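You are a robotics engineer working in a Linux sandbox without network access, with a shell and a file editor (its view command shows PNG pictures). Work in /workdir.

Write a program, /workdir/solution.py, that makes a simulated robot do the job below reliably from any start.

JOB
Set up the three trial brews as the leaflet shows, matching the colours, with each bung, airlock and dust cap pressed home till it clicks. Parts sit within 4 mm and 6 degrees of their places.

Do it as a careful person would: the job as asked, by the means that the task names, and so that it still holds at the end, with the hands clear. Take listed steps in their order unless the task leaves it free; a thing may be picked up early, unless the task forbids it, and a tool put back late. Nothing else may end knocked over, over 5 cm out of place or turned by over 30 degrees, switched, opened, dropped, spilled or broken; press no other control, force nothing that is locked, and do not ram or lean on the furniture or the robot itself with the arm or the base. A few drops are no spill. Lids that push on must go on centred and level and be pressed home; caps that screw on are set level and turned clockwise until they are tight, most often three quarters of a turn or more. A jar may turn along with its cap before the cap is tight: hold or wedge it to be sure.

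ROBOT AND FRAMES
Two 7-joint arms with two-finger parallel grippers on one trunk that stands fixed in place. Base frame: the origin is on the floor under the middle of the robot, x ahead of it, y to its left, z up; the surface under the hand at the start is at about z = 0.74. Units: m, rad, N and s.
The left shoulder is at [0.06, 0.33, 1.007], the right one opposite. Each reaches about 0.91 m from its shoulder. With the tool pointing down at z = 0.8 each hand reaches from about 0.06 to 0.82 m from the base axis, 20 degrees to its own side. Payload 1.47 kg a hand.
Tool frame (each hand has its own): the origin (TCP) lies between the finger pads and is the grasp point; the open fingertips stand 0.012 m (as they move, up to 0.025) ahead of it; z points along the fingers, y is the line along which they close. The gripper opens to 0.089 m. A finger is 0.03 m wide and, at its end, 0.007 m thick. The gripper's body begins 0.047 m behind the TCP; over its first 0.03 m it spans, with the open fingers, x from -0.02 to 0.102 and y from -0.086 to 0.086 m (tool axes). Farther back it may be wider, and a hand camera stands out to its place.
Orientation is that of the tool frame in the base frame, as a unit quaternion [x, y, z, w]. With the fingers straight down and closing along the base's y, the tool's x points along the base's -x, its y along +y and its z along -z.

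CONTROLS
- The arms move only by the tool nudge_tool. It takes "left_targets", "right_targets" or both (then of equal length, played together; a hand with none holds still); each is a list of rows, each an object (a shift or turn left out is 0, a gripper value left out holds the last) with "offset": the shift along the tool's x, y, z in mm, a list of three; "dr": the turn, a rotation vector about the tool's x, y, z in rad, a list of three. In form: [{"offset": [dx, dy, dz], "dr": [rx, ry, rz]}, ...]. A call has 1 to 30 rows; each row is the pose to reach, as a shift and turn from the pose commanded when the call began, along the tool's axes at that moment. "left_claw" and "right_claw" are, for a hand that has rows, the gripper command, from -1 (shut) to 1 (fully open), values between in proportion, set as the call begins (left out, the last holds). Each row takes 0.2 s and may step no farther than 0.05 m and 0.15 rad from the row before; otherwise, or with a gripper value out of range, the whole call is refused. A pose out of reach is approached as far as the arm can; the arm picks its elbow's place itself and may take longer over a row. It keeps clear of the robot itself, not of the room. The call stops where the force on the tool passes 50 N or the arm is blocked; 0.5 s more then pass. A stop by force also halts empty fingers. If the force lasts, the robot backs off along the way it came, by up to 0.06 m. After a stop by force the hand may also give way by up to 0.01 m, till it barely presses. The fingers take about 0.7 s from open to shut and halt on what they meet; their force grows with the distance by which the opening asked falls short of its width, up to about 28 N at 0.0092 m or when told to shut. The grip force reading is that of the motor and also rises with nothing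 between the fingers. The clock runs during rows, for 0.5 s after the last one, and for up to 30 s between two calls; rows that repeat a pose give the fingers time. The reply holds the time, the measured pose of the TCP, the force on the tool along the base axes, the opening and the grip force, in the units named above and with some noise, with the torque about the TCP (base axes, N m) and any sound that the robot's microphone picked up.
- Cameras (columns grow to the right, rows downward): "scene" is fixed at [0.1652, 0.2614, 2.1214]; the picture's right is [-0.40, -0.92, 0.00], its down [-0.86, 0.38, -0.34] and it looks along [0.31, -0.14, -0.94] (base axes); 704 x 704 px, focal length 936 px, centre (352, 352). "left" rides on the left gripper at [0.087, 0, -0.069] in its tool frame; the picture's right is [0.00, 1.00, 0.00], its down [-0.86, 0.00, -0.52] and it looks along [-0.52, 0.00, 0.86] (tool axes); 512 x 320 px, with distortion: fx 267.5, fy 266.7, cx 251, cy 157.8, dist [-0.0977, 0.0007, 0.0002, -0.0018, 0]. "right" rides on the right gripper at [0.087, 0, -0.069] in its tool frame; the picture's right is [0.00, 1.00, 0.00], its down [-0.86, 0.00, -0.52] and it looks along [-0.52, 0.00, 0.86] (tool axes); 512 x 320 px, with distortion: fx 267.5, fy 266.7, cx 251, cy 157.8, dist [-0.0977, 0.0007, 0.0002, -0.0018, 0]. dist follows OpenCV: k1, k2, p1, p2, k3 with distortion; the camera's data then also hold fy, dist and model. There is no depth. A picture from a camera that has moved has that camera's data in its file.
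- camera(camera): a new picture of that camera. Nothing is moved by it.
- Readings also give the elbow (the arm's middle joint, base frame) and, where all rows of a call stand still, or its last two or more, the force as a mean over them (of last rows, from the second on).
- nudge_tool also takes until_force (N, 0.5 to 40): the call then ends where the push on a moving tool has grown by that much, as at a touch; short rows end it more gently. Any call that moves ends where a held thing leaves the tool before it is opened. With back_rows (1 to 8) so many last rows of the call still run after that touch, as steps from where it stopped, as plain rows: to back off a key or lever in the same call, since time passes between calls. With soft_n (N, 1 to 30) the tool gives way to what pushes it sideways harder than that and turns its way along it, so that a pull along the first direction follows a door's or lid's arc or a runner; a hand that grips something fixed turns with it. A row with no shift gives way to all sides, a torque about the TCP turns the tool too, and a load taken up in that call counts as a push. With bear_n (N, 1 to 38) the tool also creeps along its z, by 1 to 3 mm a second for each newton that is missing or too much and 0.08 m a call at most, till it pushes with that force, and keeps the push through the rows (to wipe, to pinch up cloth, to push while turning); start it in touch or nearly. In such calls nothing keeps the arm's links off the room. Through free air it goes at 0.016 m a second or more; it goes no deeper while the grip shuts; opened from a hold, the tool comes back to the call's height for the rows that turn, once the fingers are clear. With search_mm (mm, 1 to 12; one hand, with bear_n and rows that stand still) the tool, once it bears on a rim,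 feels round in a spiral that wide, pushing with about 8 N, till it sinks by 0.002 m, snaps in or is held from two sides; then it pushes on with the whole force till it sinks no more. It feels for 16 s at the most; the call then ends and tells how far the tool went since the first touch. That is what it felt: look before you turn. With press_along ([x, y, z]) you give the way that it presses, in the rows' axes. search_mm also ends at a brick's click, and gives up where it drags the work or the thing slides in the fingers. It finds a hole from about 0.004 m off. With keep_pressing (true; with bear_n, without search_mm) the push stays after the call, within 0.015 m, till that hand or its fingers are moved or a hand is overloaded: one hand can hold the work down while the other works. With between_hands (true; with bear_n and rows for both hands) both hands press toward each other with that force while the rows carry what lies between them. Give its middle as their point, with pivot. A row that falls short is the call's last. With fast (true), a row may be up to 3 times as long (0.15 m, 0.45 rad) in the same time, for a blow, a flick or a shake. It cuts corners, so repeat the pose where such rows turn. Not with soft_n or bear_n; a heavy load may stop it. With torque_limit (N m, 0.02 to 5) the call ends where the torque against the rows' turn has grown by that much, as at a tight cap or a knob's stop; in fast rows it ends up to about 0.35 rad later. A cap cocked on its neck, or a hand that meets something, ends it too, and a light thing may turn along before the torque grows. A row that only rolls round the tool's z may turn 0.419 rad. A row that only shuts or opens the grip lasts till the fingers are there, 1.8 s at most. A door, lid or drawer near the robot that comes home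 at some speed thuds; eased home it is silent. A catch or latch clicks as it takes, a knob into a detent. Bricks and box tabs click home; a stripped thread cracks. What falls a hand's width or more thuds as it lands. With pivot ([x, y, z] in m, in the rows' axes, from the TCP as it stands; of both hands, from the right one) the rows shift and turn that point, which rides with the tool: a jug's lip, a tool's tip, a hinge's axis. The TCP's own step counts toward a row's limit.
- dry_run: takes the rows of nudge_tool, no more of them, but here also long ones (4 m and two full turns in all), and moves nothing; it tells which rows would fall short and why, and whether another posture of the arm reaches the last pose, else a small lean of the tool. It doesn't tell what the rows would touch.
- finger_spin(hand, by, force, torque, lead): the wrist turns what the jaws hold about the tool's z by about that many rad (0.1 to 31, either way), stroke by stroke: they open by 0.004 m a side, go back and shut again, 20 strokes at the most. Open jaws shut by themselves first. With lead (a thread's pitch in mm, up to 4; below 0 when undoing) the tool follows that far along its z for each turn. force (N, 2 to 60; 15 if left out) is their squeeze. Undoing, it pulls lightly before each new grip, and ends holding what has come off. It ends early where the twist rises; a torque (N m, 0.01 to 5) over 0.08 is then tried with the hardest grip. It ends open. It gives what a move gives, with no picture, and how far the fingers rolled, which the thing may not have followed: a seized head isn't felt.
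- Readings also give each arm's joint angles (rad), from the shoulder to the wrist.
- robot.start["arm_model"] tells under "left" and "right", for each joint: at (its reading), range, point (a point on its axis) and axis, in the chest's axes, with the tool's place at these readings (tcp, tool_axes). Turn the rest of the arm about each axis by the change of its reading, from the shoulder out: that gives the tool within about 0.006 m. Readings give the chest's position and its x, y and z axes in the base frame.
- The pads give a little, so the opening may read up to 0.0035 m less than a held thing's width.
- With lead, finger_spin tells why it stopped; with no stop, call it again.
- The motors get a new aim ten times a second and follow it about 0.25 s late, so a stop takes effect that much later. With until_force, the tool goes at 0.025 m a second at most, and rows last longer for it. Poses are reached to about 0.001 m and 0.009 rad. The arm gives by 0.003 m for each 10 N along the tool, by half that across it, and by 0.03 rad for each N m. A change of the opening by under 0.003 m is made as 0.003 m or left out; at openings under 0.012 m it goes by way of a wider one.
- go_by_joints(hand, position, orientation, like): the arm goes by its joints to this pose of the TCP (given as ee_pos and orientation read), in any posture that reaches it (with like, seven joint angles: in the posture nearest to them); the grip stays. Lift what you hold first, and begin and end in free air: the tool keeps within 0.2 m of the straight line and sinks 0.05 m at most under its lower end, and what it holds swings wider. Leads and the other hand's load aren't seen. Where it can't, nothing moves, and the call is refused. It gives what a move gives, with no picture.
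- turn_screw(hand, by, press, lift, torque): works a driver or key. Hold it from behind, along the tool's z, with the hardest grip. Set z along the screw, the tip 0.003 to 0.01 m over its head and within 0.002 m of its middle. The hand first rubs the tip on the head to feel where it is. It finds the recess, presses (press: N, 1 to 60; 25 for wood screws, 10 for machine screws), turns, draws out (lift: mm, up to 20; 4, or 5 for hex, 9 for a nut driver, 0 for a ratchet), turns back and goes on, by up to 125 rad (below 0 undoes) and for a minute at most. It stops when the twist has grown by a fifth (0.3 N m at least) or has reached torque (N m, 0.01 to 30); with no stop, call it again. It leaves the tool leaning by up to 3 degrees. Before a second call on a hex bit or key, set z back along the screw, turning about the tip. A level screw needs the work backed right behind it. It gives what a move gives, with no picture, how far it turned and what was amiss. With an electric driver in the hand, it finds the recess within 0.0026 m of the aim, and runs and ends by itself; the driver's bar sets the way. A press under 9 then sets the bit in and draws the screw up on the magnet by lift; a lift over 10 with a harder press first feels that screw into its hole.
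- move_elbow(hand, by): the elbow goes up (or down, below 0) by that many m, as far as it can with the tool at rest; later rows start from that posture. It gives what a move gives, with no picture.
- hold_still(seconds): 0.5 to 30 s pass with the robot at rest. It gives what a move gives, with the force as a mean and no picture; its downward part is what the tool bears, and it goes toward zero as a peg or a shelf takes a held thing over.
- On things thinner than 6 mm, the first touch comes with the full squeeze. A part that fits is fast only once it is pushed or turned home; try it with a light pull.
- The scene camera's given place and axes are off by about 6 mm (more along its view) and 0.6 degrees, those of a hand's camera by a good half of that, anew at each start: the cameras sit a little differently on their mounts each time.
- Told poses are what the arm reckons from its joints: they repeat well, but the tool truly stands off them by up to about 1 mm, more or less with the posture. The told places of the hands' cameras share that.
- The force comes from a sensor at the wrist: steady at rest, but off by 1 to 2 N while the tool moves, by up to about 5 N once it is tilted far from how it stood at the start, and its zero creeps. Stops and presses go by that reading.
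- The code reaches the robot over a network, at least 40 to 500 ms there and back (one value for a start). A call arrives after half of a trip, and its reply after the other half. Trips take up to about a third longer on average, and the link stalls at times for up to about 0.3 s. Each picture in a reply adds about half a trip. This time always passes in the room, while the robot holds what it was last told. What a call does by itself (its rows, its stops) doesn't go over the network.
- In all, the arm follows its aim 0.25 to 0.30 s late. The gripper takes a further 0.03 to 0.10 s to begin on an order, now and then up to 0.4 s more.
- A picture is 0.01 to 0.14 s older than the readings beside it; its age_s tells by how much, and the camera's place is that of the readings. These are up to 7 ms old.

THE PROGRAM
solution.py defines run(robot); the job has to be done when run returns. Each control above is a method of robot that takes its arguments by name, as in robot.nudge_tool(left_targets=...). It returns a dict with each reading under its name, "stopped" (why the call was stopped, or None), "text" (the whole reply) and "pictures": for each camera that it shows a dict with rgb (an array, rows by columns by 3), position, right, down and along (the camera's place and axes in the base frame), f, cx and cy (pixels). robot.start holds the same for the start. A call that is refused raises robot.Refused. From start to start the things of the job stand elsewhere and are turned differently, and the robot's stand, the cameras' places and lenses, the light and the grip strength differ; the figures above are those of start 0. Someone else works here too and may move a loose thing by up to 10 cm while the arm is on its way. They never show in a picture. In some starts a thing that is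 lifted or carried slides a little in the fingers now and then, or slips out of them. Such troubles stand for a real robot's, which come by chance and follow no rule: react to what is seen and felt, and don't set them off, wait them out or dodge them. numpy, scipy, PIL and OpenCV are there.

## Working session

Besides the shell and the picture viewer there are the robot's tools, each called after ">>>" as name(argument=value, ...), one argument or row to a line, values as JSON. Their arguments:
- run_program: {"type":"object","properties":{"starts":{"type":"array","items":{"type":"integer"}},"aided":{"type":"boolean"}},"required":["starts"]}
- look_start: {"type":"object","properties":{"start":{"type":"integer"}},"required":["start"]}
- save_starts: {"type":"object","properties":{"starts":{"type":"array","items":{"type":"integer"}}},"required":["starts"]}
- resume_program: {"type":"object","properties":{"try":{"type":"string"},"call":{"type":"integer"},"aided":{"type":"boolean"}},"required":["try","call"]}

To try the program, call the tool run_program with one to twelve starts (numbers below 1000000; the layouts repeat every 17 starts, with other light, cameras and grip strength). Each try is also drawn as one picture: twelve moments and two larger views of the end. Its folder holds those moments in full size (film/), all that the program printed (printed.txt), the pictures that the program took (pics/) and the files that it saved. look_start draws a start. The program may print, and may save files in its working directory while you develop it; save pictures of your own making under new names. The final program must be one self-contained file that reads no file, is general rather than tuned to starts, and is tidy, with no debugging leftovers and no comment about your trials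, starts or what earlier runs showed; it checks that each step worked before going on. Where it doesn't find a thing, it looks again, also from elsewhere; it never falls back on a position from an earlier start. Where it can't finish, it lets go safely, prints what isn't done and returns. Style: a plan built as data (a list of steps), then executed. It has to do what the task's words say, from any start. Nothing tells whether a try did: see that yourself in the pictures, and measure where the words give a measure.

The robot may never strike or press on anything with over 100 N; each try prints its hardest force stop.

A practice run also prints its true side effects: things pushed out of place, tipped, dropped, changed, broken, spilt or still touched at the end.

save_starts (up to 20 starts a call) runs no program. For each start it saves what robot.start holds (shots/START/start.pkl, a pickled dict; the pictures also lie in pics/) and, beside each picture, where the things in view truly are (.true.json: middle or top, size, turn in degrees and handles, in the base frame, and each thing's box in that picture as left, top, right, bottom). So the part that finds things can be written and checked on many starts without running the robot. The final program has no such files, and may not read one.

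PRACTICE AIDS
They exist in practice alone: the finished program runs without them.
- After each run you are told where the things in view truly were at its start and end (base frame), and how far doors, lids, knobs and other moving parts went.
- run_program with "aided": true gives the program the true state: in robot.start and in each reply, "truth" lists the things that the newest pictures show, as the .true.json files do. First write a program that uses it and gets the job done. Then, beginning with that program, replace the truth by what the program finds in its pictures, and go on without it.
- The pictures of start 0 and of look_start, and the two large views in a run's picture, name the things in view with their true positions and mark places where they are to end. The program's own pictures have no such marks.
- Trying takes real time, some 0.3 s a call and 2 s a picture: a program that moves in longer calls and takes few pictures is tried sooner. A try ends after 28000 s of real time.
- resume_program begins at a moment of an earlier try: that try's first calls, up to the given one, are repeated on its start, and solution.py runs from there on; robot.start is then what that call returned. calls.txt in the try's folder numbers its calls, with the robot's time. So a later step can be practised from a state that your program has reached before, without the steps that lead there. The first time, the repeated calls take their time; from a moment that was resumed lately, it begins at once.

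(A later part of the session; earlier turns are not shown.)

```bash
cd /workdir && cat src/k_job.py
```

```text
# ----------------------------------------------------------------------------------------------
# The job
# ----------------------------------------------------------------------------------------------
SURVEY = ((0.44, -0.13, -30, 50), (0.43, -0.34, 30, 50), (0.62, -0.24, 0, 40), (0.64, -0.32, 60, 5), (0.70, -0.45, -60, 5))
SURVEY_HEIGHT = 1.16        # of the camera; above: its x and y and the tool's azimuth and lean, for the right hand
HOPS = np.vstack([np.zeros(3), 0.0018 * heading(circle(6)[[0, 3, 1, 4, 2, 5]]), 0.0036 * heading(circle(10))])
TOUCH_FORCE, PROBE_FORCE, HELD_FORCE, PRESS_FORCE = 4, 6, 30, 40
LAID_FROM = 0.008           # how far the fingertips may stand below a small part that is laid down
STROKE = 0.06               # of the fingertips over a part that they draw into the open
EASY, BEARABLE = 4.5, 6     # costs of carrying a part


@dataclass(eq=False)
class Carry:
    """How to take a part and where to bring it: to its seat, or else to one of some frames on the table."""
    cost: float
    pick: Reach = None
    rests: np.ndarray = None


class Job:
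    def __init__(self, robot):
        readings = dict(robot.start)
        self.arms = [Arm(robot, readings, hand) for hand in HANDS]
        self.scene = Scene(self.arms)
        self.calibration = Calibration([arm.camera for arm in self.arms])
        self.first_views = [arm.view() for arm in self.arms]
        self.random = np.random.default_rng(0)
        self.home = set()           # the kinds and colours of the parts that are home
        self.missed = []            # where the fingertips were to be in grips that failed

    # -- Moving about and looking

    def other(self, arm):
        return self.arms[1 - self.arms.index(arm)]

    def nearer(self, point):
        return min(self.arms, key=lambda arm: norm(arm.kinematics.shoulder - point))

    def things(self, arm, without=None):
        """What an arm has to keep clear of while the other is parked, apart from the floor."""
        other = self.other(arm)
        return self.scene.furniture() + self.scene.parts(without) + [other.body(other.parked)]

    def park(self, arm):
        other = self.other(arm)
        arm.travel(arm.parked, self.scene.floor + self.scene.furniture() + self.scene.parts() + [other.body(other.posture)])

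    def send(self, arm, posture):
        self.park(self.other(arm))
        arm.travel(posture, self.things(arm) + self.scene.floor)

    def survey(self):
        """Looks over the whole table with both hands; each further time from other places, and from further in if a wall is close."""
        views, self.first_views = self.first_views, []
        scatter = 0 if views else np.array([0.05, 0.07, 25, 8])
        for arm, side in zip(self.arms[::-1], (1, -1)):
            arm.jaws(WIDE_OPEN)
            for spot in SURVEY:
                for share in np.linspace(0, 1, 4):
                    x, y, azimuth, lean = spot + (1 - share) * scatter * self.random.normal(size=4) + (0, 0.09 * share, 0, 0)
                    axes = leaning(side * np.radians(azimuth), np.radians(lean))
                    tool = pose(axes, (x, side * y, SURVEY_HEIGHT) - axes @ arm.camera.on_tool[:3, 3])
                    postures, strain = arm.kinematics.solve(tool[None])
                    if np.isfinite(strain[0]) and arm.room(postures, self.things(arm) + self.scene.floor)[1][0] > 0.02:
                        with contextlib.suppress(NoWay):
                            self.send(arm, postures[0])
                            views.append(arm.look())
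                            break
        if self.scene.table is None:
            for view in views:
                self.calibration.add(view)
            self.calibration.solve()
            tune(views)
        self.scene.take_in(views)

    def inspect(self, arm, part, count, points=None, like=None):
        """Close views of a part, or of some points near it, from several sides."""
        blockers = self.scene.furniture() + self.scene.parts(without=part)
        postures, costs, sights = viewpoints(arm, part.hull() if points is None else points,
                                             self.things(arm) + self.scene.floor, blockers, like)
        views = []
        while len(views) < count and np.isfinite(costs).any():
            best = np.argmin(costs + 0.3 * norm(postures - arm.posture))
            costs[best] = np.inf
            with contextlib.suppress(NoWay):
                self.send(arm, postures[best])
                views.append(self.look_past(arm))
                costs += 3 * ramp(angle_between(sights, sights[best]), 1.1, 0)
        if not views:
            raise Trouble(f"there is no way to look at the {part}")
        return views

    def look_past(self, arm):
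        """A view without what the hand holds; from it, the place of that in the fingers is measured."""
        view = arm.look()
        if arm.held:
            held = fit_in_hand(view, arm.held)
            if credibility([view], held.moved(view.tool)) < ABSENT:
                raise Trouble(f"the {held} is not seen in the fingers")
            arm.held, view = held, masked(view, [held.moved(view.tool)])
        self.calibration.add(view)
        return view

    def watch(self, arm, views, kind, colour):
        """Views of a seat, and what they show below it. Where the given ones don't show that, it looks over the whole holder."""
        with contextlib.suppress(Trouble):
            return views, self.scene.follow(views, kind, colour)
        points = np.array([self.scene.holder.dot(own).top + 0.003 * UP for own in COLOURS]
                          + [self.scene.seat(BOTTLE, own).top for own in COLOURS])
        doubted, self.scene.doubted = self.scene.doubted, True
        views = self.inspect(arm, self.scene.seat(BOTTLE, colour), 3, points)
        below = self.scene.follow(views, kind, colour)
        self.scene.doubted = doubted
        return views, below

    def examine(self, arm, kind, colour):
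        """The uppermost part of a brew as close views show it. If it isn't there, it counts as lost."""
        views, below = self.watch(arm, self.inspect(arm, self.scene.brew(colour), 3), kind, colour)
        if below:
            part = Part.standing(kind, colour, below.top - 0.7 * kind.sinks * below.axis, below.axis)
            near = self.scene.of(views, part)
            part = fit_edges(near, part, np.diag([0.0015, 0.0015, 0.004, 0.08, 0.08, 0.08])[:5])
            part = part if credibility(near, part) > CREDIBLE else None
        else:
            part = self.scene.fit_brew(views, self.scene.brew(colour))
        if not part:
            self.scene.placed[colour].remove(kind)
            self.home.discard((kind, colour))
            raise Trouble(f"the {colour} {kind.name} was not found")
        return part

    # -- Choosing how to carry a part

    def beneath(self, colour):
        return [self.scene.brew(colour)] if self.scene.placed[colour] else []

    def puts(self, arm, options, goals, close, carried=None):
        things = [thing for thing in self.things(arm, without=carried)
                  if not any(isinstance(thing, Part) and overlap(thing, near) for near in close)]
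        return reaches(arm, goals, options, things, self.scene.floor, close)

    def choose(self, part, viewer, rests=None):
        """The best way to carry a part to its seat, or to one of some frames; the hand that has seen it is preferred."""
        uses = [FOR_ALL] + [FOR_UPRIGHT] * int(part.lean < 0.2) + [FOR_SHIFTING] * (rests is not None)
        options = [hold for hold in holds(part.kind) if hold.use in uses]
        goals, close = (self.scene.seat(part.kind, part.colour).frame @ SPINS, self.beneath(part.colour)) if rests is None else (rests, [])
        carries = [Carry(np.inf)]
        for arm in self.arms:
            picks = reaches(arm, part.frame @ SPINS, options, self.things(arm, without=part), self.scene.floor, [part],
                            shunned=self.missed)
            picks = {pick.hold: pick for pick in best_of_families(picks)}
            carries += [Carry(picks[put.hold].cost + put.cost - put.hold.cost - (arm is viewer), picks[put.hold], rests)
                        for put in self.puts(arm, list(picks), goals, close, part)]
        return min(carries, key=lambda carry: carry.cost + self.random.normal(0, 0.05))

    def resting_frames(self, kind, leans):
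        """Frames of a part at some leans on free spots of the table."""
        parts = [Part(kind, "", np.zeros(3), axis) for lean in leans
                 for axis in heading(np.pi + np.radians((0, -30, 30, -60, 60, -90, 90)) if lean else [0]) * np.sin(lean) + UP * np.cos(lean)]
        return np.concatenate([shifted(part.frame, spot + (LAID_FROM * (kind != BOTTLE) - part.lowest) * UP) @ SPINS
                               for spot in self.scene.free_spots(2) for part in parts])

    def detour(self, part, viewer):
        """The best way to carry a part to a free spot. Standing is preferred, as it is then the easiest to seat."""
        carries = {lean: self.choose(part, viewer, self.resting_frames(part.kind, [lean])) for lean in part.kind.rests}
        return carries[min(carries, key=lambda lean: carries[lean].cost + 2 * lean)]

    def prepare(self, kind, colour, bearable):
        """A part, close views of it by the hand that is to take it, and the way to carry it.

        It goes by way of the table where the cost of the straight way is more than bearable."""
        self.calibration.solve()
        viewer = views = None
        for _ in range(6):
            if (kind, colour) not in self.scene.loose:
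                raise Trouble(f"the {colour} {kind.name} is no longer where it was")
            part = self.scene.loose[kind, colour]
            carry = self.choose(part, viewer) if bearable else Carry(np.inf)
            if carry.cost > bearable:
                detour = self.detour(part, viewer)
                carry = detour if detour.cost + 2 < carry.cost else carry
            if viewer and (not carry.pick or carry.pick.arm is viewer):
                return part, views, carry
            viewer = carry.pick.arm if carry.pick else self.nearer(part.middle)
            views = self.inspect(viewer, part, 3)
            self.scene.review(views, part)
            now = self.scene.loose.get((kind, colour))
            viewer = viewer if now and norm(now.middle - part.middle) < 0.02 else None
        raise Trouble(f"the {colour} {kind.name} is not seen clearly")

    # -- Taking and setting down

    def take(self, part, views, reach):
        """Comes down just over a part, sees that it is still there, and lifts it."""
        arm = reach.arm
        arm.jaws(reach.opening)
        self.send(arm, reach.posture)
        tips = apply(reach.tool, grid((-0.016, 0.016), (-reach.opening / 2, reach.opening / 2), [fingertip(reach.opening)]))
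        share = np.clip((part.highest + 0.006 - tips[:, 2].min()) / reach.way[2], 0.3, 1)
        arm.move(shifted(reach.tool, share * reach.way))
        last = self.scene.of([arm.look()], part)
        now = fit_edges(self.scene.of(views, part) + last, part, 0.05 * UNTURNED)
        if last and credibility(last, now) < ABSENT:
            arm.move(shifted(reach.tool, reach.way), within=0.01)
            raise Trouble(f"the {part} is no longer where it was")
        goal = shifted(reach.tool, now.middle - part.middle)
        arm.move(shifted(goal, share * reach.way))
        arm.line(goal, step=0.01, until_force=TOUCH_FORCE)
        arrived = norm(arm.tool[:3, 3] - goal[:3, 3]) < 0.004
        inside = now.moved(np.linalg.inv(arm.tool))
        if arrived:
            arm.jaws(0)
        if not arrived or not -0.007 < arm.gap - reach.hold.width < 0.004:
            self.missed += list(fingertips(goal, reach.hold.width))
            self.let_go(reach)
            raise Trouble(f"the fingers missed the {part}")
        axis = unit(inside.axis * (1, 0, 1)) if abs(inside.axis[1]) < 0.7 else unit(inside.axis * (0, 1, 0))
        arm.held = replace(inside, middle=inside.middle * (1, 0, 1), axis=axis)
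        del self.scene.loose[part.kind, part.colour]
        arm.rise(HOVER * UP)
        self.look_past(arm)

    def let_go(self, reach):
        reach.arm.held = None
        reach.arm.jaws(reach.opening)
        reach.arm.rise(reach.way)

    def replan(self, arm, goals, close):
        """The best way to set down what an arm holds, as it truly lies in the fingers."""
        hold = Hold(np.linalg.inv(arm.held.frame), arm.gap + (0.005 if arm.held.kind == BUNG else 0.001), FOR_ALL, 0, ())
        found = self.puts(arm, [hold], goals, close) or self.puts(arm, [hold], shifted(goals, 0.004 * UP), close)
        if not found:
            raise Trouble(f"there is no way to set down the {arm.held}")
        return found[0]

    def set_aside(self, arm, goals):
        """Lays what an arm holds on a free spot of the table."""
        reach = self.replan(arm, goals, [])
        self.send(arm, reach.posture)
        arm.line(shifted(reach.tool, -(LAID_FROM + 0.008) * UP), until_force=TOUCH_FORCE)
        part = arm.held.moved(arm.tool)
        self.scene.loose[part.kind, part.colour] = part
        self.let_go(reach)

    def shift(self, kind, colour):
        """Moves a part to a free spot. Tells whether there was a way."""
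        part, views, carry = self.prepare(kind, colour, bearable=0)
        if carry.pick:
            self.take(part, views, carry.pick)
            self.set_aside(carry.pick.arm, carry.rests)
        return carry.pick is not None

    def make_room(self, part):
        """Moves the nearest neighbour of a part out of its way, or else the part itself."""
        for other in sorted(self.scene.loose.values(), key=lambda other: norm(other.middle - part.middle))[1:4]:
            if norm(other.middle - part.middle) < 0.15 and self.shift(other.kind, other.colour):
                return
        self.draw_out(part)

    def draw_out(self, part):
        """Rolls or drags a low part a little towards the open and the robot, with the fingertips on top of it."""
        around, ways = self.scene.furniture() + self.scene.parts(without=part), heading(circle(24))
        middles, radii = part.balls()
        way = ways[np.argmax(clearance(around, middles + 0.5 * STROKE * ways[:, None], radii, 0.03)
                             + 0.03 * ways @ unit(self.nearer(part.middle).kinematics.shoulder - part.middle))]
        frames = pose(position=(*(part.middle - 0.3 * part.kind.radius * way)[:2], part.highest)) @ SPINS

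        def clear_stroke(reach):
            ends = shifted(reach.tool, STROKE * np.array([way / 2, way]))
            postures, reached = reach.arm.kinematics.follow(ends, [reach.posture] * 2)
            return reached.all() and reach.arm.room(postures, self.things(reach.arm, without=part))[1].min() > 0.005

        for arm in self.arms:
            arm.jaws(PRESSING_GAP)
        found = list(filter(clear_stroke, self.reach_top(part, frames, presses(75), 0.0)))
        if not found or part.highest > TABLE + 0.07:
            raise Trouble(f"there is no way to take the {part}")
        reach, arm = found[0], found[0].arm
        self.send(arm, reach.posture)
        if arm.line(shifted(reach.tool, -0.008 * UP), step=0.004, until_force=TOUCH_FORCE):
            arm.line(shifted(arm.tool, -0.002 * UP))
            arm.line(shifted(arm.tool, STROKE * way - 0.001 * UP), step=0.01)
            self.scene.loose[part.kind, part.colour] = part.moved(pose(position=0.5 * STROKE * way))
        arm.rise(reach.way)

    def urgent(self, part):
        """Whether a part beyond the holder can't go straight to its seat in its turn, and is as easy to move now as then."""
        later = copy.copy(self)
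        later.scene = self.scene.later(part.kind)
        if part.middle[0] < self.scene.holder.frame[0, 3] or later.choose(part, None).cost < EASY:
            return False
        rests = self.resting_frames(part.kind, part.kind.rests)
        return self.choose(part, None, rests).cost < later.choose(part, None, rests).cost + 1

    # -- Seating a part

    def place(self, kind, colour):
        """Takes a part to its seat, by way of the table if it can't be gripped as it lies."""
        for detours in range(5):
            part, views, carry = self.prepare(kind, colour, bearable=BEARABLE + 3 * detours)
            seat = self.scene.seat(kind, colour)
            if norm((part.foot - seat.foot) * (1, 1, 0.4)) < 0.005 and part.lean < 0.15:
                del self.scene.loose[kind, colour]
                return
            if not carry.pick:
                self.make_room(part)
                continue
            self.take(part, views, carry.pick)
            if carry.rests is None:
                return self.insert(carry.pick.arm, kind, colour)
            self.set_aside(carry.pick.arm, carry.rests)
        raise Trouble(f"there is no way to bring the {colour} {kind.name} to its place")

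    def aim(self, reach, kind, colour, attempt):
        """Looks at a seat, in turn from near the start of a reach and from all round.

        Gives the part as it is to sit, and the tool's pose for that."""
        arm, holder, like = reach.arm, self.scene.holder, None if attempt % 2 else shifted(reach.tool, reach.way)
        if kind == BOTTLE:
            mark, points = holder.dot(colour), np.array([holder.dot(own).top + 0.003 * UP for own in COLOURS + (colour, colour)])
        else:
            mark = self.scene.brew(colour)
            points = mark.hull()[mark.hull()[:, 2] > HOLDER_TOP + 0.03]
        _, below = self.watch(arm, self.inspect(arm, mark, 3 if attempt else 2, points, like), kind, colour)
        seat = Part.standing(kind, colour, below.top - kind.sinks * below.axis, below.axis) if below else self.scene.seat(kind, colour)
        held = arm.held.moved(reach.tool)
        swing = turn(unit(np.cross(held.axis, seat.axis)) * angle_between(held.axis, seat.axis))
        return seat, pose(swing @ reach.tool[:3, :3], seat.foot + swing @ (reach.tool[:3, 3] - held.foot))

    def insert(self, arm, kind, colour):
        """Sets what an arm holds into its seat, and pushes it home if it clicks there."""
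        for attempt in range(3):
            reach = self.replan(arm, self.scene.seat(kind, colour).frame @ SPINS, self.beneath(colour))
            seat, seated = self.aim(reach, kind, colour, attempt)
            if norm(seated[:3, 3] - reach.tool[:3, 3]) > 0.015 or norm(turn_of(seated[:3, :3].T @ reach.tool[:3, :3])) > 0.15:
                continue
            self.send(arm, reach.posture)
            if self.enter(arm, seated, kind, (HOPS if attempt else HOPS[:7]) * (2 if kind == BOTTLE else 1)):
                if kind == BOTTLE or self.push(arm, seated, HELD_FORCE):
                    self.home.add((kind, colour))
                else:
                    self.look_past(arm)
                if (kind, colour) in self.home or arm.held.moved(arm.tool).foot[2] < seat.foot[2] + kind.sinks - 0.003:
                    self.scene.placed[colour].append(kind)
                    return self.let_go(reach)
            arm.move(shifted(seated, HOVER * UP), within=0.01)
        raise Trouble(f"the {colour} {kind.name} would not go in")

    def probe(self, arm, seated, kind):
        """Lowers a part gently towards its seat. Gives how deep it has gone in."""
        arm.move(shifted(seated, (kind.sinks + 0.005) * UP), within=0.0007)
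        arm.line(shifted(seated, -0.006 * UP), step=0.003, until_force=PROBE_FORCE)
        return kind.sinks - (arm.tool[2, 3] - seated[2, 3])

    def enter(self, arm, seated, kind, hops):
        """Tries places close to a seat till a part goes in and doesn't land on the rim. Tells whether it did."""
        depths, enough = [], 0.0025 if kind == BUNG else 0.5 * kind.sinks
        for hop in hops:
            depths.append(self.probe(arm, shifted(seated, hop), kind))
            if depths[-1] > max(depths[:-1], default=-np.inf) - 0.001 and max(depths[-1], depths[-1] - min(depths)) > enough:
                return depths[-1] < kind.sinks + 0.0045
            arm.line(shifted(arm.tool, (max(depths[-1], 0) + 0.005) * UP))
            if max(depths) - min(depths) > enough:
                return self.probe(arm, shifted(seated, hops[np.argmax(depths)]), kind) > max(depths) - 0.001
        return False

    def push(self, arm, seated, force):
        """Pushes down bit by bit till there is a click, and eases off again. Tells whether there was one."""
        clicks, start, unloaded, sent = arm.clicks, arm.tool, arm.force, np.zeros(3)
        for _ in range(16):
            load, now = arm.force - unloaded, arm.tool[:3, 3]
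            if arm.clicks > clicks or load[2] > force or now[2] < seated[2, 3] - 0.007:
                break
            step = (0.6 * (start[:3, 3] - now) + 0.0003 * load) * (1, 1, 0) - 0.004 * UP
            stopped = arm.line(pose(blend(arm.tool, start, 0.6)[:3, :3], now + step))
            sent = arm.tool[:3, 3] - start[:3, 3] if stopped else sent + step
            if stopped:
                break
        arm.line(shifted(arm.tool, 0.85 * (arm.tool[:3, 3] - start[:3, 3] - sent)))
        return arm.clicks > clicks

    def reach_top(self, part, frames, options, spare):
        """The ways for either hand to reach the top of a part or a brew, the best first."""
        found = [reach for arm in self.arms
                 for reach in reaches(arm, frames, options, self.things(arm, without=part), self.scene.floor, [],
                                      openings=((spare, 0.0),))]
        if not found:
            raise Trouble(f"there is no way to reach the {part}")
        return sorted(found, key=lambda reach: reach.cost)

    def straighten(self, part):
        """Rights the uppermost part of a brew over its well by gripping it there, and pushes it in if it isn't home."""
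        seat = self.scene.seat(part.kind, part.colour)
        azimuth, proud = np.arctan2(*(part.top - seat.top)[1::-1]), max(part.middle[2] - seat.middle[2], 0)
        frames = level([(*seat.foot[:2], azimuth + side * np.pi / 2) for side in (-1, 1)], seat.foot[2] + proud)
        options = [hold for hold in holds(part.kind) if hold.use == FOR_ALL]
        reach = self.reach_top(self.scene.brew(part.colour), frames, options, 2 * norm((part.top - seat.top)[:2]) + 0.012)[0]
        reach.arm.jaws(reach.opening)
        self.send(reach.arm, reach.posture)
        if not reach.arm.line(reach.tool, until_force=TOUCH_FORCE):
            reach.arm.jaws(0)
            if (part.kind, part.colour) not in self.home:
                self.push(reach.arm, shifted(reach.tool, -proud * UP), HELD_FORCE)
        self.let_go(reach)

    def press(self, kind, colour):
        """Presses a part home from above with the fingertips."""
        seat = self.scene.seat(kind, colour)
        reach = self.reach_top(self.scene.brew(colour), pose(position=seat.top) @ SPINS, presses(45), 0.0)[0]
        arm, part = reach.arm, self.examine(reach.arm, kind, colour)
        seated = shifted(reach.tool, (part.top - seat.top) * (1, 1, 0))
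        arm.jaws(PRESSING_GAP)
        self.send(arm, reach.posture)
        arm.move(shifted(seated, (kind.sinks + 0.008) * UP))
        arm.line(shifted(seated, -0.004 * UP), step=0.004, until_force=PROBE_FORCE)
        clicked = self.push(arm, seated, PRESS_FORCE)
        arm.rise(reach.way)
        if not clicked:
            part = self.examine(arm, kind, colour)
            if part.top[2] > seat.top[2] + 0.0015:
                self.straighten(part)
                raise Trouble(f"the {seat} has not clicked")

    # -- The steps

    def fetch(self):
        """Brings parts that the brews may shut in to free spots; twice over, as one may be in the way of another."""
        if self.scene.doubted:
            self.survey()
        for _, kind, colour in itertools.product(range(2), KINDS[1:], COLOURS):
            if (kind, colour) in self.scene.loose and self.urgent(self.scene.loose[kind, colour]):
                self.shift(kind, colour)

    def fit(self, kind, colour):
        """Brings a part to its seat and sees that it is home. One that isn't on the table may have fallen into its seat."""
        if self.scene.doubted or (kind, colour) in self.scene.missing():
            self.survey()
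        if (kind, colour) in self.scene.loose:
            self.place(kind, colour)
        if kind not in self.scene.placed[colour]:
            self.scene.placed[colour].append(kind)
        if (kind, colour) not in self.home:
            if kind == BOTTLE:
                self.examine(self.nearer(self.scene.holder.well(colour)), kind, colour)
            else:
                self.press(kind, colour)
            self.home.add((kind, colour))

    def check(self, kind, colour):
        """Sees that a brew stands complete and upright, up to its last part."""
        if self.scene.doubted:
            self.survey()
        part = self.examine(self.nearer(self.scene.holder.well(colour)), kind, colour)
        off = part.top - self.scene.seat(kind, colour).top
        if norm(off[:2]) > 0.007:
            self.straighten(part)
            raise Trouble(f"the {colour} brew leans")
        if off[2] > 0.003:
            self.home.discard((kind, colour))
            raise Trouble(f"the {colour} {kind.name} is not home")

    def clear(self):
        """Takes the hands away from the work."""
        for arm in self.arms:
            self.park(arm)

    def recover(self):
        """Backs off from whatever is close, and lays down what is held."""
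        for arm in self.arms:
            with contextlib.suppress(*FAULTS):
                if arm.room(arm.posture, self.scene.floor + self.scene.furniture() + self.scene.parts())[1][0] < 0.025:
                    arm.rise(0.05 * UP)
            rests = arm.held.kind.rests if arm.held else ()
            for leans in (rests[:1], rests, (0, np.pi / 3), (0, np.pi / 3, np.pi)):
                with contextlib.suppress(*FAULTS):
                    if arm.held:
                        self.set_aside(arm, self.resting_frames(arm.held.kind, leans))
            if arm.held:
                with contextlib.suppress(*FAULTS):
                    arm.line(shifted(arm.tool, (TABLE - arm.tool[2, 3]) * UP), until_force=TOUCH_FORCE)
                    arm.held = None
                    arm.jaws(arm.gap + 0.015)
                    arm.rise(HOVER * UP)
        self.scene.doubted |= bool(self.scene.missing())


# ----------------------------------------------------------------------------------------------
# The plan. As on the leaflet: all bottles, all bungs, all airlocks, all dust caps.
# ----------------------------------------------------------------------------------------------
TRIES = 8


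@dataclass(frozen=True)
class Step:
    stage: int              # the steps of one stage may be taken in any order
    words: str
    action: object
    part: tuple = ()        # its kind and colour
    needed: bool = True


PLAN = ([Step(0, "look over the table", Job.survey),
         Step(1, "bring far parts within easy reach", Job.fetch, needed=False)]
        + [Step(stage, f"seat the {colour} {kind.name}", Job.fit, (kind, colour))
           for stage, kind in enumerate(KINDS, 2) for colour in COLOURS]
        + [Step(6, f"check the {colour} brew", Job.check, (CAP, colour)) for colour in COLOURS]
        + [Step(7, "take the hands away", Job.clear)])


def run(robot):
    job, done, troubles = Job(robot), set(), {step: [] for step in PLAN}

    def due(step):
        """Whether a step is still to be tried, and all that it builds on is done."""
        earlier = [other for other in PLAN if other.needed and other.stage < step.stage and other.part[1:] in ((), step.part[1:])]
        return step not in done and len(troubles[step]) < TRIES and (step is PLAN[-1] or done.issuperset(earlier))

    def order(step):
        """Within a stage, parts that lie come first: the hand needs the most room to seat them."""
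        return step.stage, len(troubles[step]) // 2, -getattr(job.scene.loose.get(step.part), "lean", 0)

    while any(map(due, PLAN)):
        step = min(filter(due, PLAN), key=order)
        try:
            step.action(job, *step.part)
            done.add(step)
        except FAULTS as trouble:
            print(f"Setback in trying to {step.words}: {trouble}")
            troubles[step].append(str(trouble))
            job.recover()
            done = {other for other in done if not other.part or other.part in job.home}
    for step in PLAN:
        if step.needed and step not in done:
            print(f"Not done: {step.words}", *troubles[step][-1:], sep="; ")
```

```bash
cd /workdir && cat src/h_arm.py src/i_scene.py
```

```text
# ----------------------------------------------------------------------------------------------
# Moving an arm
# ----------------------------------------------------------------------------------------------
WIDE_OPEN = 0.089
AMPLE_MARGIN, TIGHT_MARGIN = 0.04, 0.018                           # kept from things on the way
LEG = 0.42                                                         # the most that a joint turns in one call
GRIPPER_BOXES = (((-0.021, -0.05, -0.075), (0.021, 0.05, -0.043)), ((-0.038, -0.05, -0.15), (0.038, 0.05, -0.075)),
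                 ((-0.058, -0.017, -0.114), (-0.03, 0.017, -0.078)))
GRIPPER_BALLS = ((0.093, 0, -0.079, 0.026), (0.07, 0, -0.096, 0.016), (0.05, 0, -0.11, 0.016), (0, -0.05, -0.165, 0.02),
                 (0, 0, -0.17, 0.048), (0, 0, -0.21, 0.048), (0, 0, -0.25, 0.048), (0, 0, -0.28, 0.05))


@lru_cache
def hand_balls(millimetres):
    """Balls (x, y, z, radius) that cover the hand at an opening, in the tool frame."""
    boxes = finger_boxes(millimetres / 1000) + list(GRIPPER_BOXES)
    covers = [(0.009, 0.0), (0.014, 0.001), (0.02, 0.003), (0.03, 0.004)] * 2 + [(0.03, 0.008)] * 3
    return np.vstack([grid(*(np.linspace(a, b, 2 + int((b - a) / spacing)) for a, b in zip(*box)), [radius])
                      for box, (spacing, radius) in zip(boxes, covers)] + [GRIPPER_BALLS])


def hand_room(things, tools, gap, enough, tips_only=False):
    """How far the hand stays from some things at each of many poses."""
    balls = hand_balls(round(1000 * gap))
    balls = balls[balls[:, 3] == 0] if tips_only else balls
    return np.concatenate([clearance(things, apply(tools[i:i + 200], balls[:, :3]), balls[:, 3], enough)
                           for i in range(0, len(tools), 200)] + [[]])


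class Arm:
    """One arm with its gripper and camera."""

    def __init__(self, robot, readings, hand):
        self.robot, self.readings, self.hand = robot, readings, hand
        chest = pose(np.array(readings["chest axes"]).T, readings["chest position"])
        self.kinematics = Kinematics(readings["arm_model"][hand], chest)
        self.picture = readings["pictures"][hand]
        self.camera = Camera(self.picture, self.tool)
        self.parked = self.kinematics.solve(pose(leaning(0.0, 0.0), self.kinematics.shoulder + (0.22, 0, 0.12))[None])[0][0]
        self.held = None            # the part in the jaws, in the tool frame
        self.clicks = 0

    @property
    def tool(self):
        return pose(Rotation.from_quat(self.read("orientation")).as_matrix(), self.read("ee_pos"))

    @property
    def posture(self):
        return np.array(self.read("joint angles"))

    @property
    def gap(self):
        return min(max(self.read("finger_gap"), 0.0), WIDE_OPEN)

    @property
    def force(self):
        return np.array(self.read("force"))

    def read(self, name):
        return self.readings[f"{self.hand}_{name}"]

    def call(self, control, **arguments):
        """Runs a control and takes up its readings. Returns why it was stopped, if it was."""
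        try:
            reply = getattr(self.robot, control)(**arguments)
        except self.robot.Refused as refusal:
            raise NoWay(f"a move was refused ({refusal})") from refusal
        self.readings.update(reply)
        self.clicks += (reply.get("heard") or "").count("snap")
        stopped = reply.get("stopped") or ""
        if self.held and ("left the tool" in stopped or self.gap < 0.004):
            lost, self.held = self.held, None
            raise Trouble(f"the {lost} slipped out of the fingers")
        return "" if "left the tool" in stopped else stopped

    def nudge(self, rows, **options):
        return self.call("nudge_tool", **{f"{self.hand}_targets": rows}, **options)

    def jaws(self, gap):
        self.nudge([{"offset": [0, 0, 0]}], **{f"{self.hand}_claw": float(np.clip(2 * gap / WIDE_OPEN - 1, -1, 1))})

    def line(self, goal, step=0.02, **options):
        """Goes straight towards a pose. Returns why it was stopped, if it was."""
        change = np.linalg.inv(self.tool) @ goal
        shift, swing = change[:3, 3], turn_of(change[:3, :3])
        count = int(np.clip(np.ceil(max(norm(shift) / step, norm(swing) / 0.1)), 1, 30))
        return self.nudge([{"offset": (1000 * share * shift).tolist(), "dr": (share * swing).tolist()}
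                           for share in np.arange(1, count + 1) / count], **options)

    def move(self, goal, within=0.001, step=0.02):
        """Goes straight to a pose through free air."""
        for _ in range(3):
            stopped = self.line(goal, step)
            if stopped:
                raise Trouble(f"the hand was stopped ({stopped})")
            if norm(self.tool[:3, 3] - goal[:3, 3]) < within:
                return

    def rise(self, by):
        self.move(shifted(self.tool, by), within=0.01, step=0.03)

    def view(self):
        """The latest picture."""
        return View(self.camera, self.picture, self.tool, self.gap)

    def look(self):
        self.call("hold_still", seconds=0.5)
        self.call("camera", camera=self.hand)
        self.picture = self.readings["pictures"][self.hand]
        view = self.view()
        view.paint()
        return view

    def links(self, postures):
        """Tool poses, and balls that cover the arm from the elbow to the wrist. The two arms are mirror images."""
        tools, points, axes = self.kinematics.forward(postures)
        elbow, wrist = points[:, 3], points[:, 5]
        outward, back, across = np.swapaxes(axes[:, 3:6], 0, 1) * np.sign(self.kinematics.shoulder[1])
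        balls = ((elbow, 0.085), (elbow + 0.075 * outward, 0.062), (wrist + 0.265 * back + 0.07 * outward, 0.06),
                 (wrist + 0.265 * back, 0.06), (wrist + 0.18 * back, 0.065), (wrist + 0.1 * back + 0.03 * across, 0.065),
                 (wrist - 0.05 * across, 0.068), (wrist + 0.05 * across, 0.068))
        return tools, np.stack([middle for middle, _ in balls], 1), np.array([radius for _, radius in balls])

    def body(self, posture):
        """The whole arm as something to keep clear of."""
        tools, middles, radii = self.links(posture)
        upper = np.linspace(self.kinematics.shoulder, middles[0, 0], 4)
        hand = apply(tools[0], np.array([[0, 0, -0.02], [0.03, 0, -0.1], [0, 0, -0.19], [0, 0, -0.27]]))
        return Balls(np.vstack([middles[0], upper, hand]), np.r_[radii, [0.09] * 4, 0.09, 0.1, 0.07, 0.07])

    def room(self, postures, things):
        """Tool poses, and how far the arm, the hand and what it holds stay from some things."""
        tools, middles, radii = self.links(postures)
        rooms = [clearance(things, middles, radii), hand_room(things, tools, self.gap, 0.06)]
        if self.held:
            middles, radii = self.held.balls()
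            rooms.append(clearance(things, apply(tools, middles), radii))
        return tools, np.min(rooms, 0)

    def waypoints(self, start, goal):
        """Postures through which a way between two postures may lead."""
        ends, random = self.kinematics.forward([start, goal])[0], np.random.default_rng(round(self.readings["clock"]))
        tools, seeds = [], []
        for share, rise, back in itertools.product((0, 0.25, 0.5, 0.75, 1), (0.05, 0.13, 0.24), (0, 0.25)):
            tool = blend(*ends, share)
            towards = (self.kinematics.shoulder - tool[:3, 3]) * (1, 1, 0)
            tools.append(shifted(tool, rise * UP + back * (towards + random.normal(0, 0.05, 3))))
            seeds.append(start + share * (goal - start))
        postures, reached = self.kinematics.follow(np.array(tools), seeds)
        return np.vstack([postures[reached], self.parked])

    def route(self, goal, things, margin):
        """Postures that lead to a goal clear of some things, with an open bottle kept about upright; none if there is no way."""
        nodes = np.vstack([self.posture, goal, self.waypoints(self.posture, goal)])
        ends, rooms = self.room(nodes[:2], things)

        def leans(tools):
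            return angle_between(tools[:, :3, :3] @ self.held.axis, UP) if self.held and self.held.kind.liquid else np.zeros(1)

        def passable(start, end):
            tools, room = self.room(np.linspace(start, end, 4 + int(np.abs(end - start).max() / 0.05)), things)
            away = norm(tools[:, None, :3, 3] - ends[:, :3, 3])
            needed = np.minimum((np.minimum(rooms - 0.002, 0.7 * rooms) + 0.25 * away).min(1), margin)
            return np.all(room >= needed) and leans(tools).max() <= leans(ends).max() + 0.4

        lengths, checked = cdist(nodes, nodes) + 0.3, set()
        for _ in range(150):
            distances, onward = dijkstra(lengths, indices=1, return_predecessors=True)
            if np.isinf(distances[0]):
                break
            path = [0]
            while path[-1] != 1:
                path.append(onward[path[-1]])
            for i, j in zip(path, path[1:]):
                if (i, j) not in checked and not passable(nodes[i], nodes[j]):
                    lengths[i, j] = lengths[j, i] = np.inf
                    break
                checked.add((i, j))
            else:
                return list(nodes[path[1:]])
        return []

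    def swing(self, goal):
        """Goes by the joints to a posture, in short legs: for a long one the robot may choose a posture and a way of its own."""
        for posture in np.linspace(self.posture, goal, 2 + int(np.abs(goal - self.posture).max() / LEG))[1:]:
            tool = self.kinematics.forward(posture)[0][0]
            try:
                stopped = self.call("go_by_joints", hand=self.hand, position=tool[:3, 3].tolist(), like=posture.tolist(),
                                    orientation=Rotation.from_matrix(tool[:3, :3]).as_quat().tolist())
            except NoWay:
                stopped = self.line(tool)
            if stopped:
                raise Trouble(f"the arm was stopped ({stopped})")

    def travel(self, goal, things):
        if norm((self.kinematics.forward(goal)[0][0] - self.tool).ravel()) > 0.015:
            route = self.route(goal, things, AMPLE_MARGIN) or self.route(goal, things, TIGHT_MARGIN)
            if not route:
                raise NoWay("there is no clear way for the arm")
            for posture in route:
                self.swing(posture)
# ----------------------------------------------------------------------------------------------
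# What is known of the table
# ----------------------------------------------------------------------------------------------
MAST = Box.between((-0.18, -0.03, 0), (-0.12, 0.03, 2.5))           # on the robot's stand, between its arms


class Scene:
    def __init__(self, arms):
        self.bases = [MAST] + [Balls(arm.kinematics.shoulder - np.arange(0, 0.3, 0.05)[:, None] * UP, np.full(6, 0.085))
                               for arm in arms]
        self.floor = [Box.between((0.15, -1, 0), (1.5, 1, 0.92))]  # until the table has been seen
        self.fixtures = [Box.between((0.85, -1, 0), (1.5, 1, 1.01)), Box.between((-1, 0.55, 0), (2, 2, 2.5)),
                         Box.between((-1, -2, 0), (2, -0.66, 2.5))]
        self.leaflet, self.cloth, self.table, self.holder = [], [], None, None
        self.loose = {}             # by kind and colour
        self.placed = {colour: [] for colour in COLOURS}
        self.doubted = True         # whether the whole table has to be looked at again

    @property
    def filled(self):
        return [colour for colour in COLOURS if self.placed[colour]]

    def brew(self, colour):
        """What stands in a well so far, as one part."""
        return self.holder.content(BREW_WITH[self.placed[colour][-1]], colour)

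    def seat(self, kind, colour):
        """A part as it is to end."""
        return Part.standing(kind, colour, self.holder.well(colour) + (BREW_WITH[kind].height - kind.height - BOTTLE.sinks) * UP)

    def parts(self, without=None):
        """The loose parts and the brews, but for the one that a given part is or belongs to."""
        parts = list(self.loose.values()) + [self.brew(colour) for colour in self.filled]
        return [part for part in parts if not without or part.colour != without.colour or part.distance(without.middle) > 0]

    def furniture(self):
        return self.bases + self.fixtures + self.leaflet + self.cloth + ([self.holder.box()] if self.holder else [])

    def missing(self):
        return [(kind, colour) for kind in KINDS for colour in COLOURS
                if (kind, colour) not in self.loose and kind not in self.placed[colour]]

    def later(self, kind):
        """The scene as it will be when the turn of a kind of part has come."""
        scene, earlier = copy.copy(self), KINDS[:KINDS.index(kind)]
        scene.placed = {colour: list(earlier) for colour in COLOURS}
        scene.loose = {key: part for key, part in self.loose.items() if part.kind not in earlier}
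        return scene

    def take_in(self, views):
        """Finds everything anew in views of the whole table."""
        if self.table is None:
            table = find_table(views)
            (_, right, _), (back, left, _) = FLOOR_PLAN[table].min(0), FLOOR_PLAN[table].max(0)
            boards = find_boards(views, table)
            self.floor = [Box.between((-0.1, -1.5, 0), (1.5, 1.5, TABLE))] + boards[:2]
            self.fixtures = boards[2:] + [Box.between((back + 0.01, -2, 0), (2, 2, 2.5)),
                                          Box.between((-1, left + 0.03, 0), (2, 2, 2.5)),
                                          Box.between((-1, -2, 0), (2, right - 0.03, 2.5))]
            self.table = table
        self.leaflet = find_leaflet(views) or self.leaflet
        holder = find_holder(views, self.table, self.holder, self.filled)
        self.holder, self.doubted = holder or self.holder, not holder
        if not holder:
            raise Trouble("the holder is not in sight")
        self.loose, known = {}, self.floor[1:] + self.leaflet + [holder.box()]
        self.cloth = find_cloth([masked(view, self.parts()) for view in views], self.table, known) or self.cloth
        self.search(views)

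    def search(self, views):
        """Looks in some views for the parts whose place isn't known."""
        cells = FLOOR_PLAN[np.ix_(self.table.any(1), self.table.any(0))]
        solid = self.leaflet + [self.holder.box()]
        for group, colour in itertools.product((KINDS[:1], KINDS[1:]), COLOURS):
            kinds = [kind for kind in group if (kind, colour) in self.missing()]
            if kinds:
                taken = self.floor[1:] + self.furniture() + [part for part in self.parts()
                                                             if part.colour == colour or part.kind.liquid]
                points = sightings(views, colour + " bottle" * kinds[0].liquid, cells, taken, 3 * len(kinds) + 1)
                for part in find_parts(views, kinds, colour, points, solid):
                    self.loose[part.kind, colour] = part

    def of(self, views, part):
        """The views that show a part, without what stands before it."""
        others = [other for other in self.parts(without=part) if norm(other.middle - part.middle) < 0.25]
        return [unblocked(view, part, others) for view in views if showing([view], part.middle) or showing([view], part.top)]

    def review(self, views, wanted):
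        """Fits a part and its neighbours to new views, and looks for those that are no longer there."""
        count = len(self.loose)
        for key, part in list(self.loose.items()):
            near = self.of(views, part) if norm(part.middle - wanted.middle) < 0.16 else []
            if len(near) > (0 if part is wanted else 2):
                starts = [part] + (guesses(near, part.kind, part.colour, part.middle, [])[:2] if part is wanted else [])
                fits = [settled(near, start) for start in starts]
                fit = max(fits, key=lambda fit: credibility(near, fit))
                if credibility(near, fit) > CREDIBLE:
                    self.loose[key] = fit
                elif credibility(near, fit) < ABSENT:
                    del self.loose[key]
        key = wanted.kind, wanted.colour
        if self.loose.get(key) is wanted:
            del self.loose[key]
        if len(self.loose) < count:
            self.search(views)
        if wanted.kind == CAP and key in self.loose:
            self.loose[key] = faced(self.of(views, self.loose[key]), self.loose[key])

    def fit_brew(self, views, brew):
        """A brew as the views show it; None if they don't."""
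        near = self.of(views, brew)
        rocking = np.c_[np.eye(3)[:2] * brew.kind.height / 2, np.eye(3)[:2]]
        fits = [fit_edges(near, brew, np.vstack([0.1 * SLIDING, 0.02 * UNTURNED[2:], lean * rocking]))
                for lean in (0.02, 0.08) if near]
        scores = [credibility(near, fit) - penalty for fit, penalty in zip(fits, (0, 0.12))]
        return fits[np.argmax(scores)] if max(scores, default=0) > CREDIBLE else None

    def follow(self, views, kind, colour):
        """Finds the holder again in close views, and gives what stands below the seat of a part.

        A hand that holds a bottle from the side may get only flat views of the holder."""
        for anew in (False, True):
            holder = (find_holder(views, self.table, self.holder, self.filled) if anew
                      else align_holder(views, self.holder, self.filled))
            if kind == BOTTLE and not holder:
                holder = align_holder(views, self.holder, self.filled, steep=0.2)
            self.holder = holder or self.holder
            brew = None if kind == BOTTLE else self.fit_brew(views, self.holder.content(BELOW[kind], colour))
            if holder and kind == BOTTLE or brew and (holder or anew or brew.lean < 0.06):
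                return brew
        raise Trouble(f"the place of the {colour} {kind.name} is not seen")

    def free_spots(self, count):
        """Places on the table with plenty of room round them."""
        spots = FLOOR_PLAN[ndimage.binary_erosion(self.table, iterations=round(0.1 / CELL))][::7] + TABLE * UP
        scores = (clearance(self.furniture() + self.parts(), spots[:, None] + 0.015 * UP, enough=0.13)
                  + 2 * clearance(self.floor[1:], spots[:, None], enough=0.06)
                  - 0.15 * np.hypot(spots[:, 0] - 0.45, np.abs(spots[:, 1]) - 0.25))
        chosen = []
        for _ in range(count):
            chosen.append(spots[scores.argmax()])
            scores[norm(spots - chosen[-1]) < 0.2] = -np.inf
        return chosen
```

```bash
cd /workdir && sed -n 280,330p runs/038_start210/calls.txt | cut -c1-170; cat runs/038_start210/printed.txt | cut -c1-200; ls runs/046_start210/pics | head -8; ls runs/046_start210/film
```

```text
280 434.3 s nudge_tool
281 435.1 s nudge_tool
282 435.9 s nudge_tool
283 436.7 s nudge_tool
284 437.5 s nudge_tool
285 438.3 s nudge_tool
286 439.1 s nudge_tool
287 439.9 s nudge_tool
288 440.7 s nudge_tool
289 441.5 s nudge_tool
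290 442.6 s hold_still
291 442.7 s camera
292 445.2 s nudge_tool
293 446.4 s nudge_tool
294 448.8 s go_by_joints
295 450.9 s go_by_joints
296 452.6 s go_by_joints
297 453.7 s hold_still
298 453.8 s camera
299 456.3 s go_by_joints
300 457.4 s hold_still
301 457.5 s camera
302 460.2 s go_by_joints
303 461.3 s hold_still
304 461.4 s camera
305 463.1 s nudge_tool
306 466.3 s go_by_joints
307 467.5 s nudge_tool
308 469.3 s nudge_tool
309 470.1 s nudge_tool
310 470.9 s nudge_tool
311 471.8 s nudge_tool
312 472.6 s nudge_tool
313 473.4 s nudge_tool
314 474.2 s nudge_tool
315 475.0 s nudge_tool
316 475.8 s nudge_tool
317 476.8 s nudge_tool
318 477.9 s nudge_tool
319 478.7 s nudge_tool
320 480.6 s go_by_joints
321 481.7 s hold_still
322 481.8 s camera
323 483.5 s go_by_joints
324 484.9 s hold_still
325 484.9 s camera
326 488.0 s go_by_joints
327 490.0 s go_by_joints
328 491.1 s hold_still
329 491.2 s camera
330 497.3 s go_by_joints
Setback in trying to seat the blue bottle: there is no way to look at the blue bottle
Setback in trying to seat the blue bung: the blue bung has not clicked
Setback in trying to seat the blue bung: the blue bung has not clicked
Setback in trying to seat the blue bung: the blue bung has not clicked
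Setback in trying to seat the blue bung: the blue bung has not clicked
Setback in trying to seat the blue bung: the blue bung has not clicked
Setback in trying to seat the blue bung: the blue bung has not clicked
Setback in trying to seat the blue bung: the blue bung has not clicked
Setback in trying to seat the blue bung: the blue bung has not clicked
Not done: seat the blue bung; the blue bung has not clicked
Not done: seat the blue airlock
Not done: seat the blue dust cap
Not done: check the blue brew
331_left.json
331_left.png
332_right.json
332_right.png
347_right.json
347_right.png
355_right.json
355_right.png
00_0s.png
01_23s.png
02_89s.png
03_118s.png
04_146s.png
05_183s.png
06_283s.png
07_350s.png
08_434s.png
09_534s.png
10_730s.png
11_815s.png
```

View /workdir/runs/046_start210/film.png

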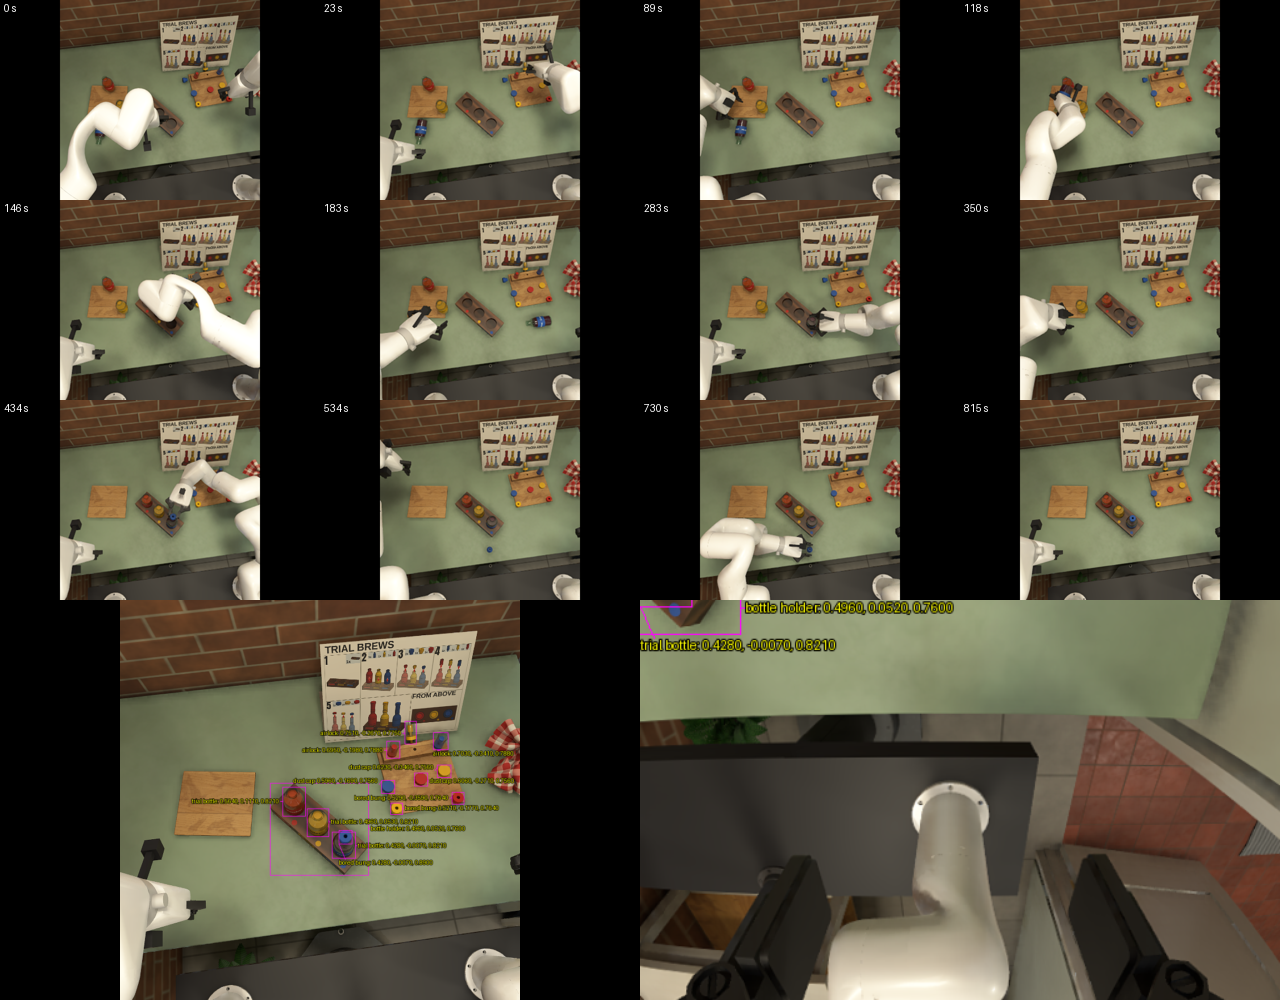

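>>> resume_program(
  try="038_start210",
  call=319,
  aided=true,
)

```text
start 210: the program ran to its end; ended at 1685 s after 928 calls; force stops 0; side effects: none; picture: runs/047_start210/film.png
truly, at the start (base frame, m): bottle holder middle [0.497, 0.052, 0.76], turned -139.0 degrees; trial bottle middle [0.697, 0.32, 0.817], turned 24.0 degrees; trial bottle middle [0.551, 0.251, 0.817], turned -94.0 degrees; trial bottle middle [0.436, 0.383, 0.769], turned -101.0 degrees; bored bung middle [0.529, -0.359, 0.764], turned 12.0 degrees; airlock middle [0.695, -0.198, 0.788], turned -87.0 degrees; dust cap middle [0.606, -0.271, 0.756], turned -120.0 degrees; bored bung middle [0.521, -0.177, 0.764], turned -175.0 degrees; airlock middle [0.751, -0.267, 0.775], turned -70.0 degrees; dust cap middle [0.623, -0.346, 0.756], turned -87.0 degrees; bored bung middle [0.69, -0.133, 0.755], turned 3.0 degrees; airlock middle [0.703, -0.341, 0.788], turned -87.0 degrees; dust cap middle [0.596, -0.169, 0.756], turned -92.0 degrees; airlock board middle [0.624, -0.274, 0.756], turned -87.0 degrees
truly, at the end (base frame, m): bottle holder middle [0.496, 0.052, 0.76], turned -139.0 degrees; trial bottle middle [0.564, 0.111, 0.821], turned 26.0 degrees; trial bottle middle [0.496, 0.053, 0.821], turned -124.0 degrees; trial bottle middle [0.428, -0.007, 0.821], turned 155.0 degrees; bored bung middle [0.529, -0.359, 0.764], turned 12.0 degrees; airlock middle [0.695, -0.198, 0.788], turned -87.0 degrees; dust cap middle [0.606, -0.271, 0.756], turned -120.0 degrees; bored bung middle [0.521, -0.177, 0.764], turned -175.0 degrees; airlock middle [0.751, -0.267, 0.775], turned -70.0 degrees; dust cap middle [0.623, -0.346, 0.756], turned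 -87.0 degrees; bored bung middle [0.294, 0.021, 0.754], turned -98.0 degrees; airlock middle [0.703, -0.341, 0.788], turned -87.0 degrees; dust cap middle [0.596, -0.169, 0.756], turned -92.0 degrees
Setback in trying to seat the blue bung: the place of the blue bung is not seen
Setback in trying to seat the blue bung: the place of the blue bung is not seen
Setback in trying to seat the blue bung: the place of the blue bung is not seen
Setback in trying to seat the blue bung: the place of the blue bung is not seen
Setback in trying to seat the blue bung: the place of the blue bung is not seen
Setback in trying to seat the blue bung: the place of the blue bung is not seen
Setback in trying to seat the blue bung: the place of the blue bung is not seen
Setback in trying to seat the blue bung: the place of the blue bung is not seen
Not done: seat the blue bung; the place of the blue bung is not seen
```

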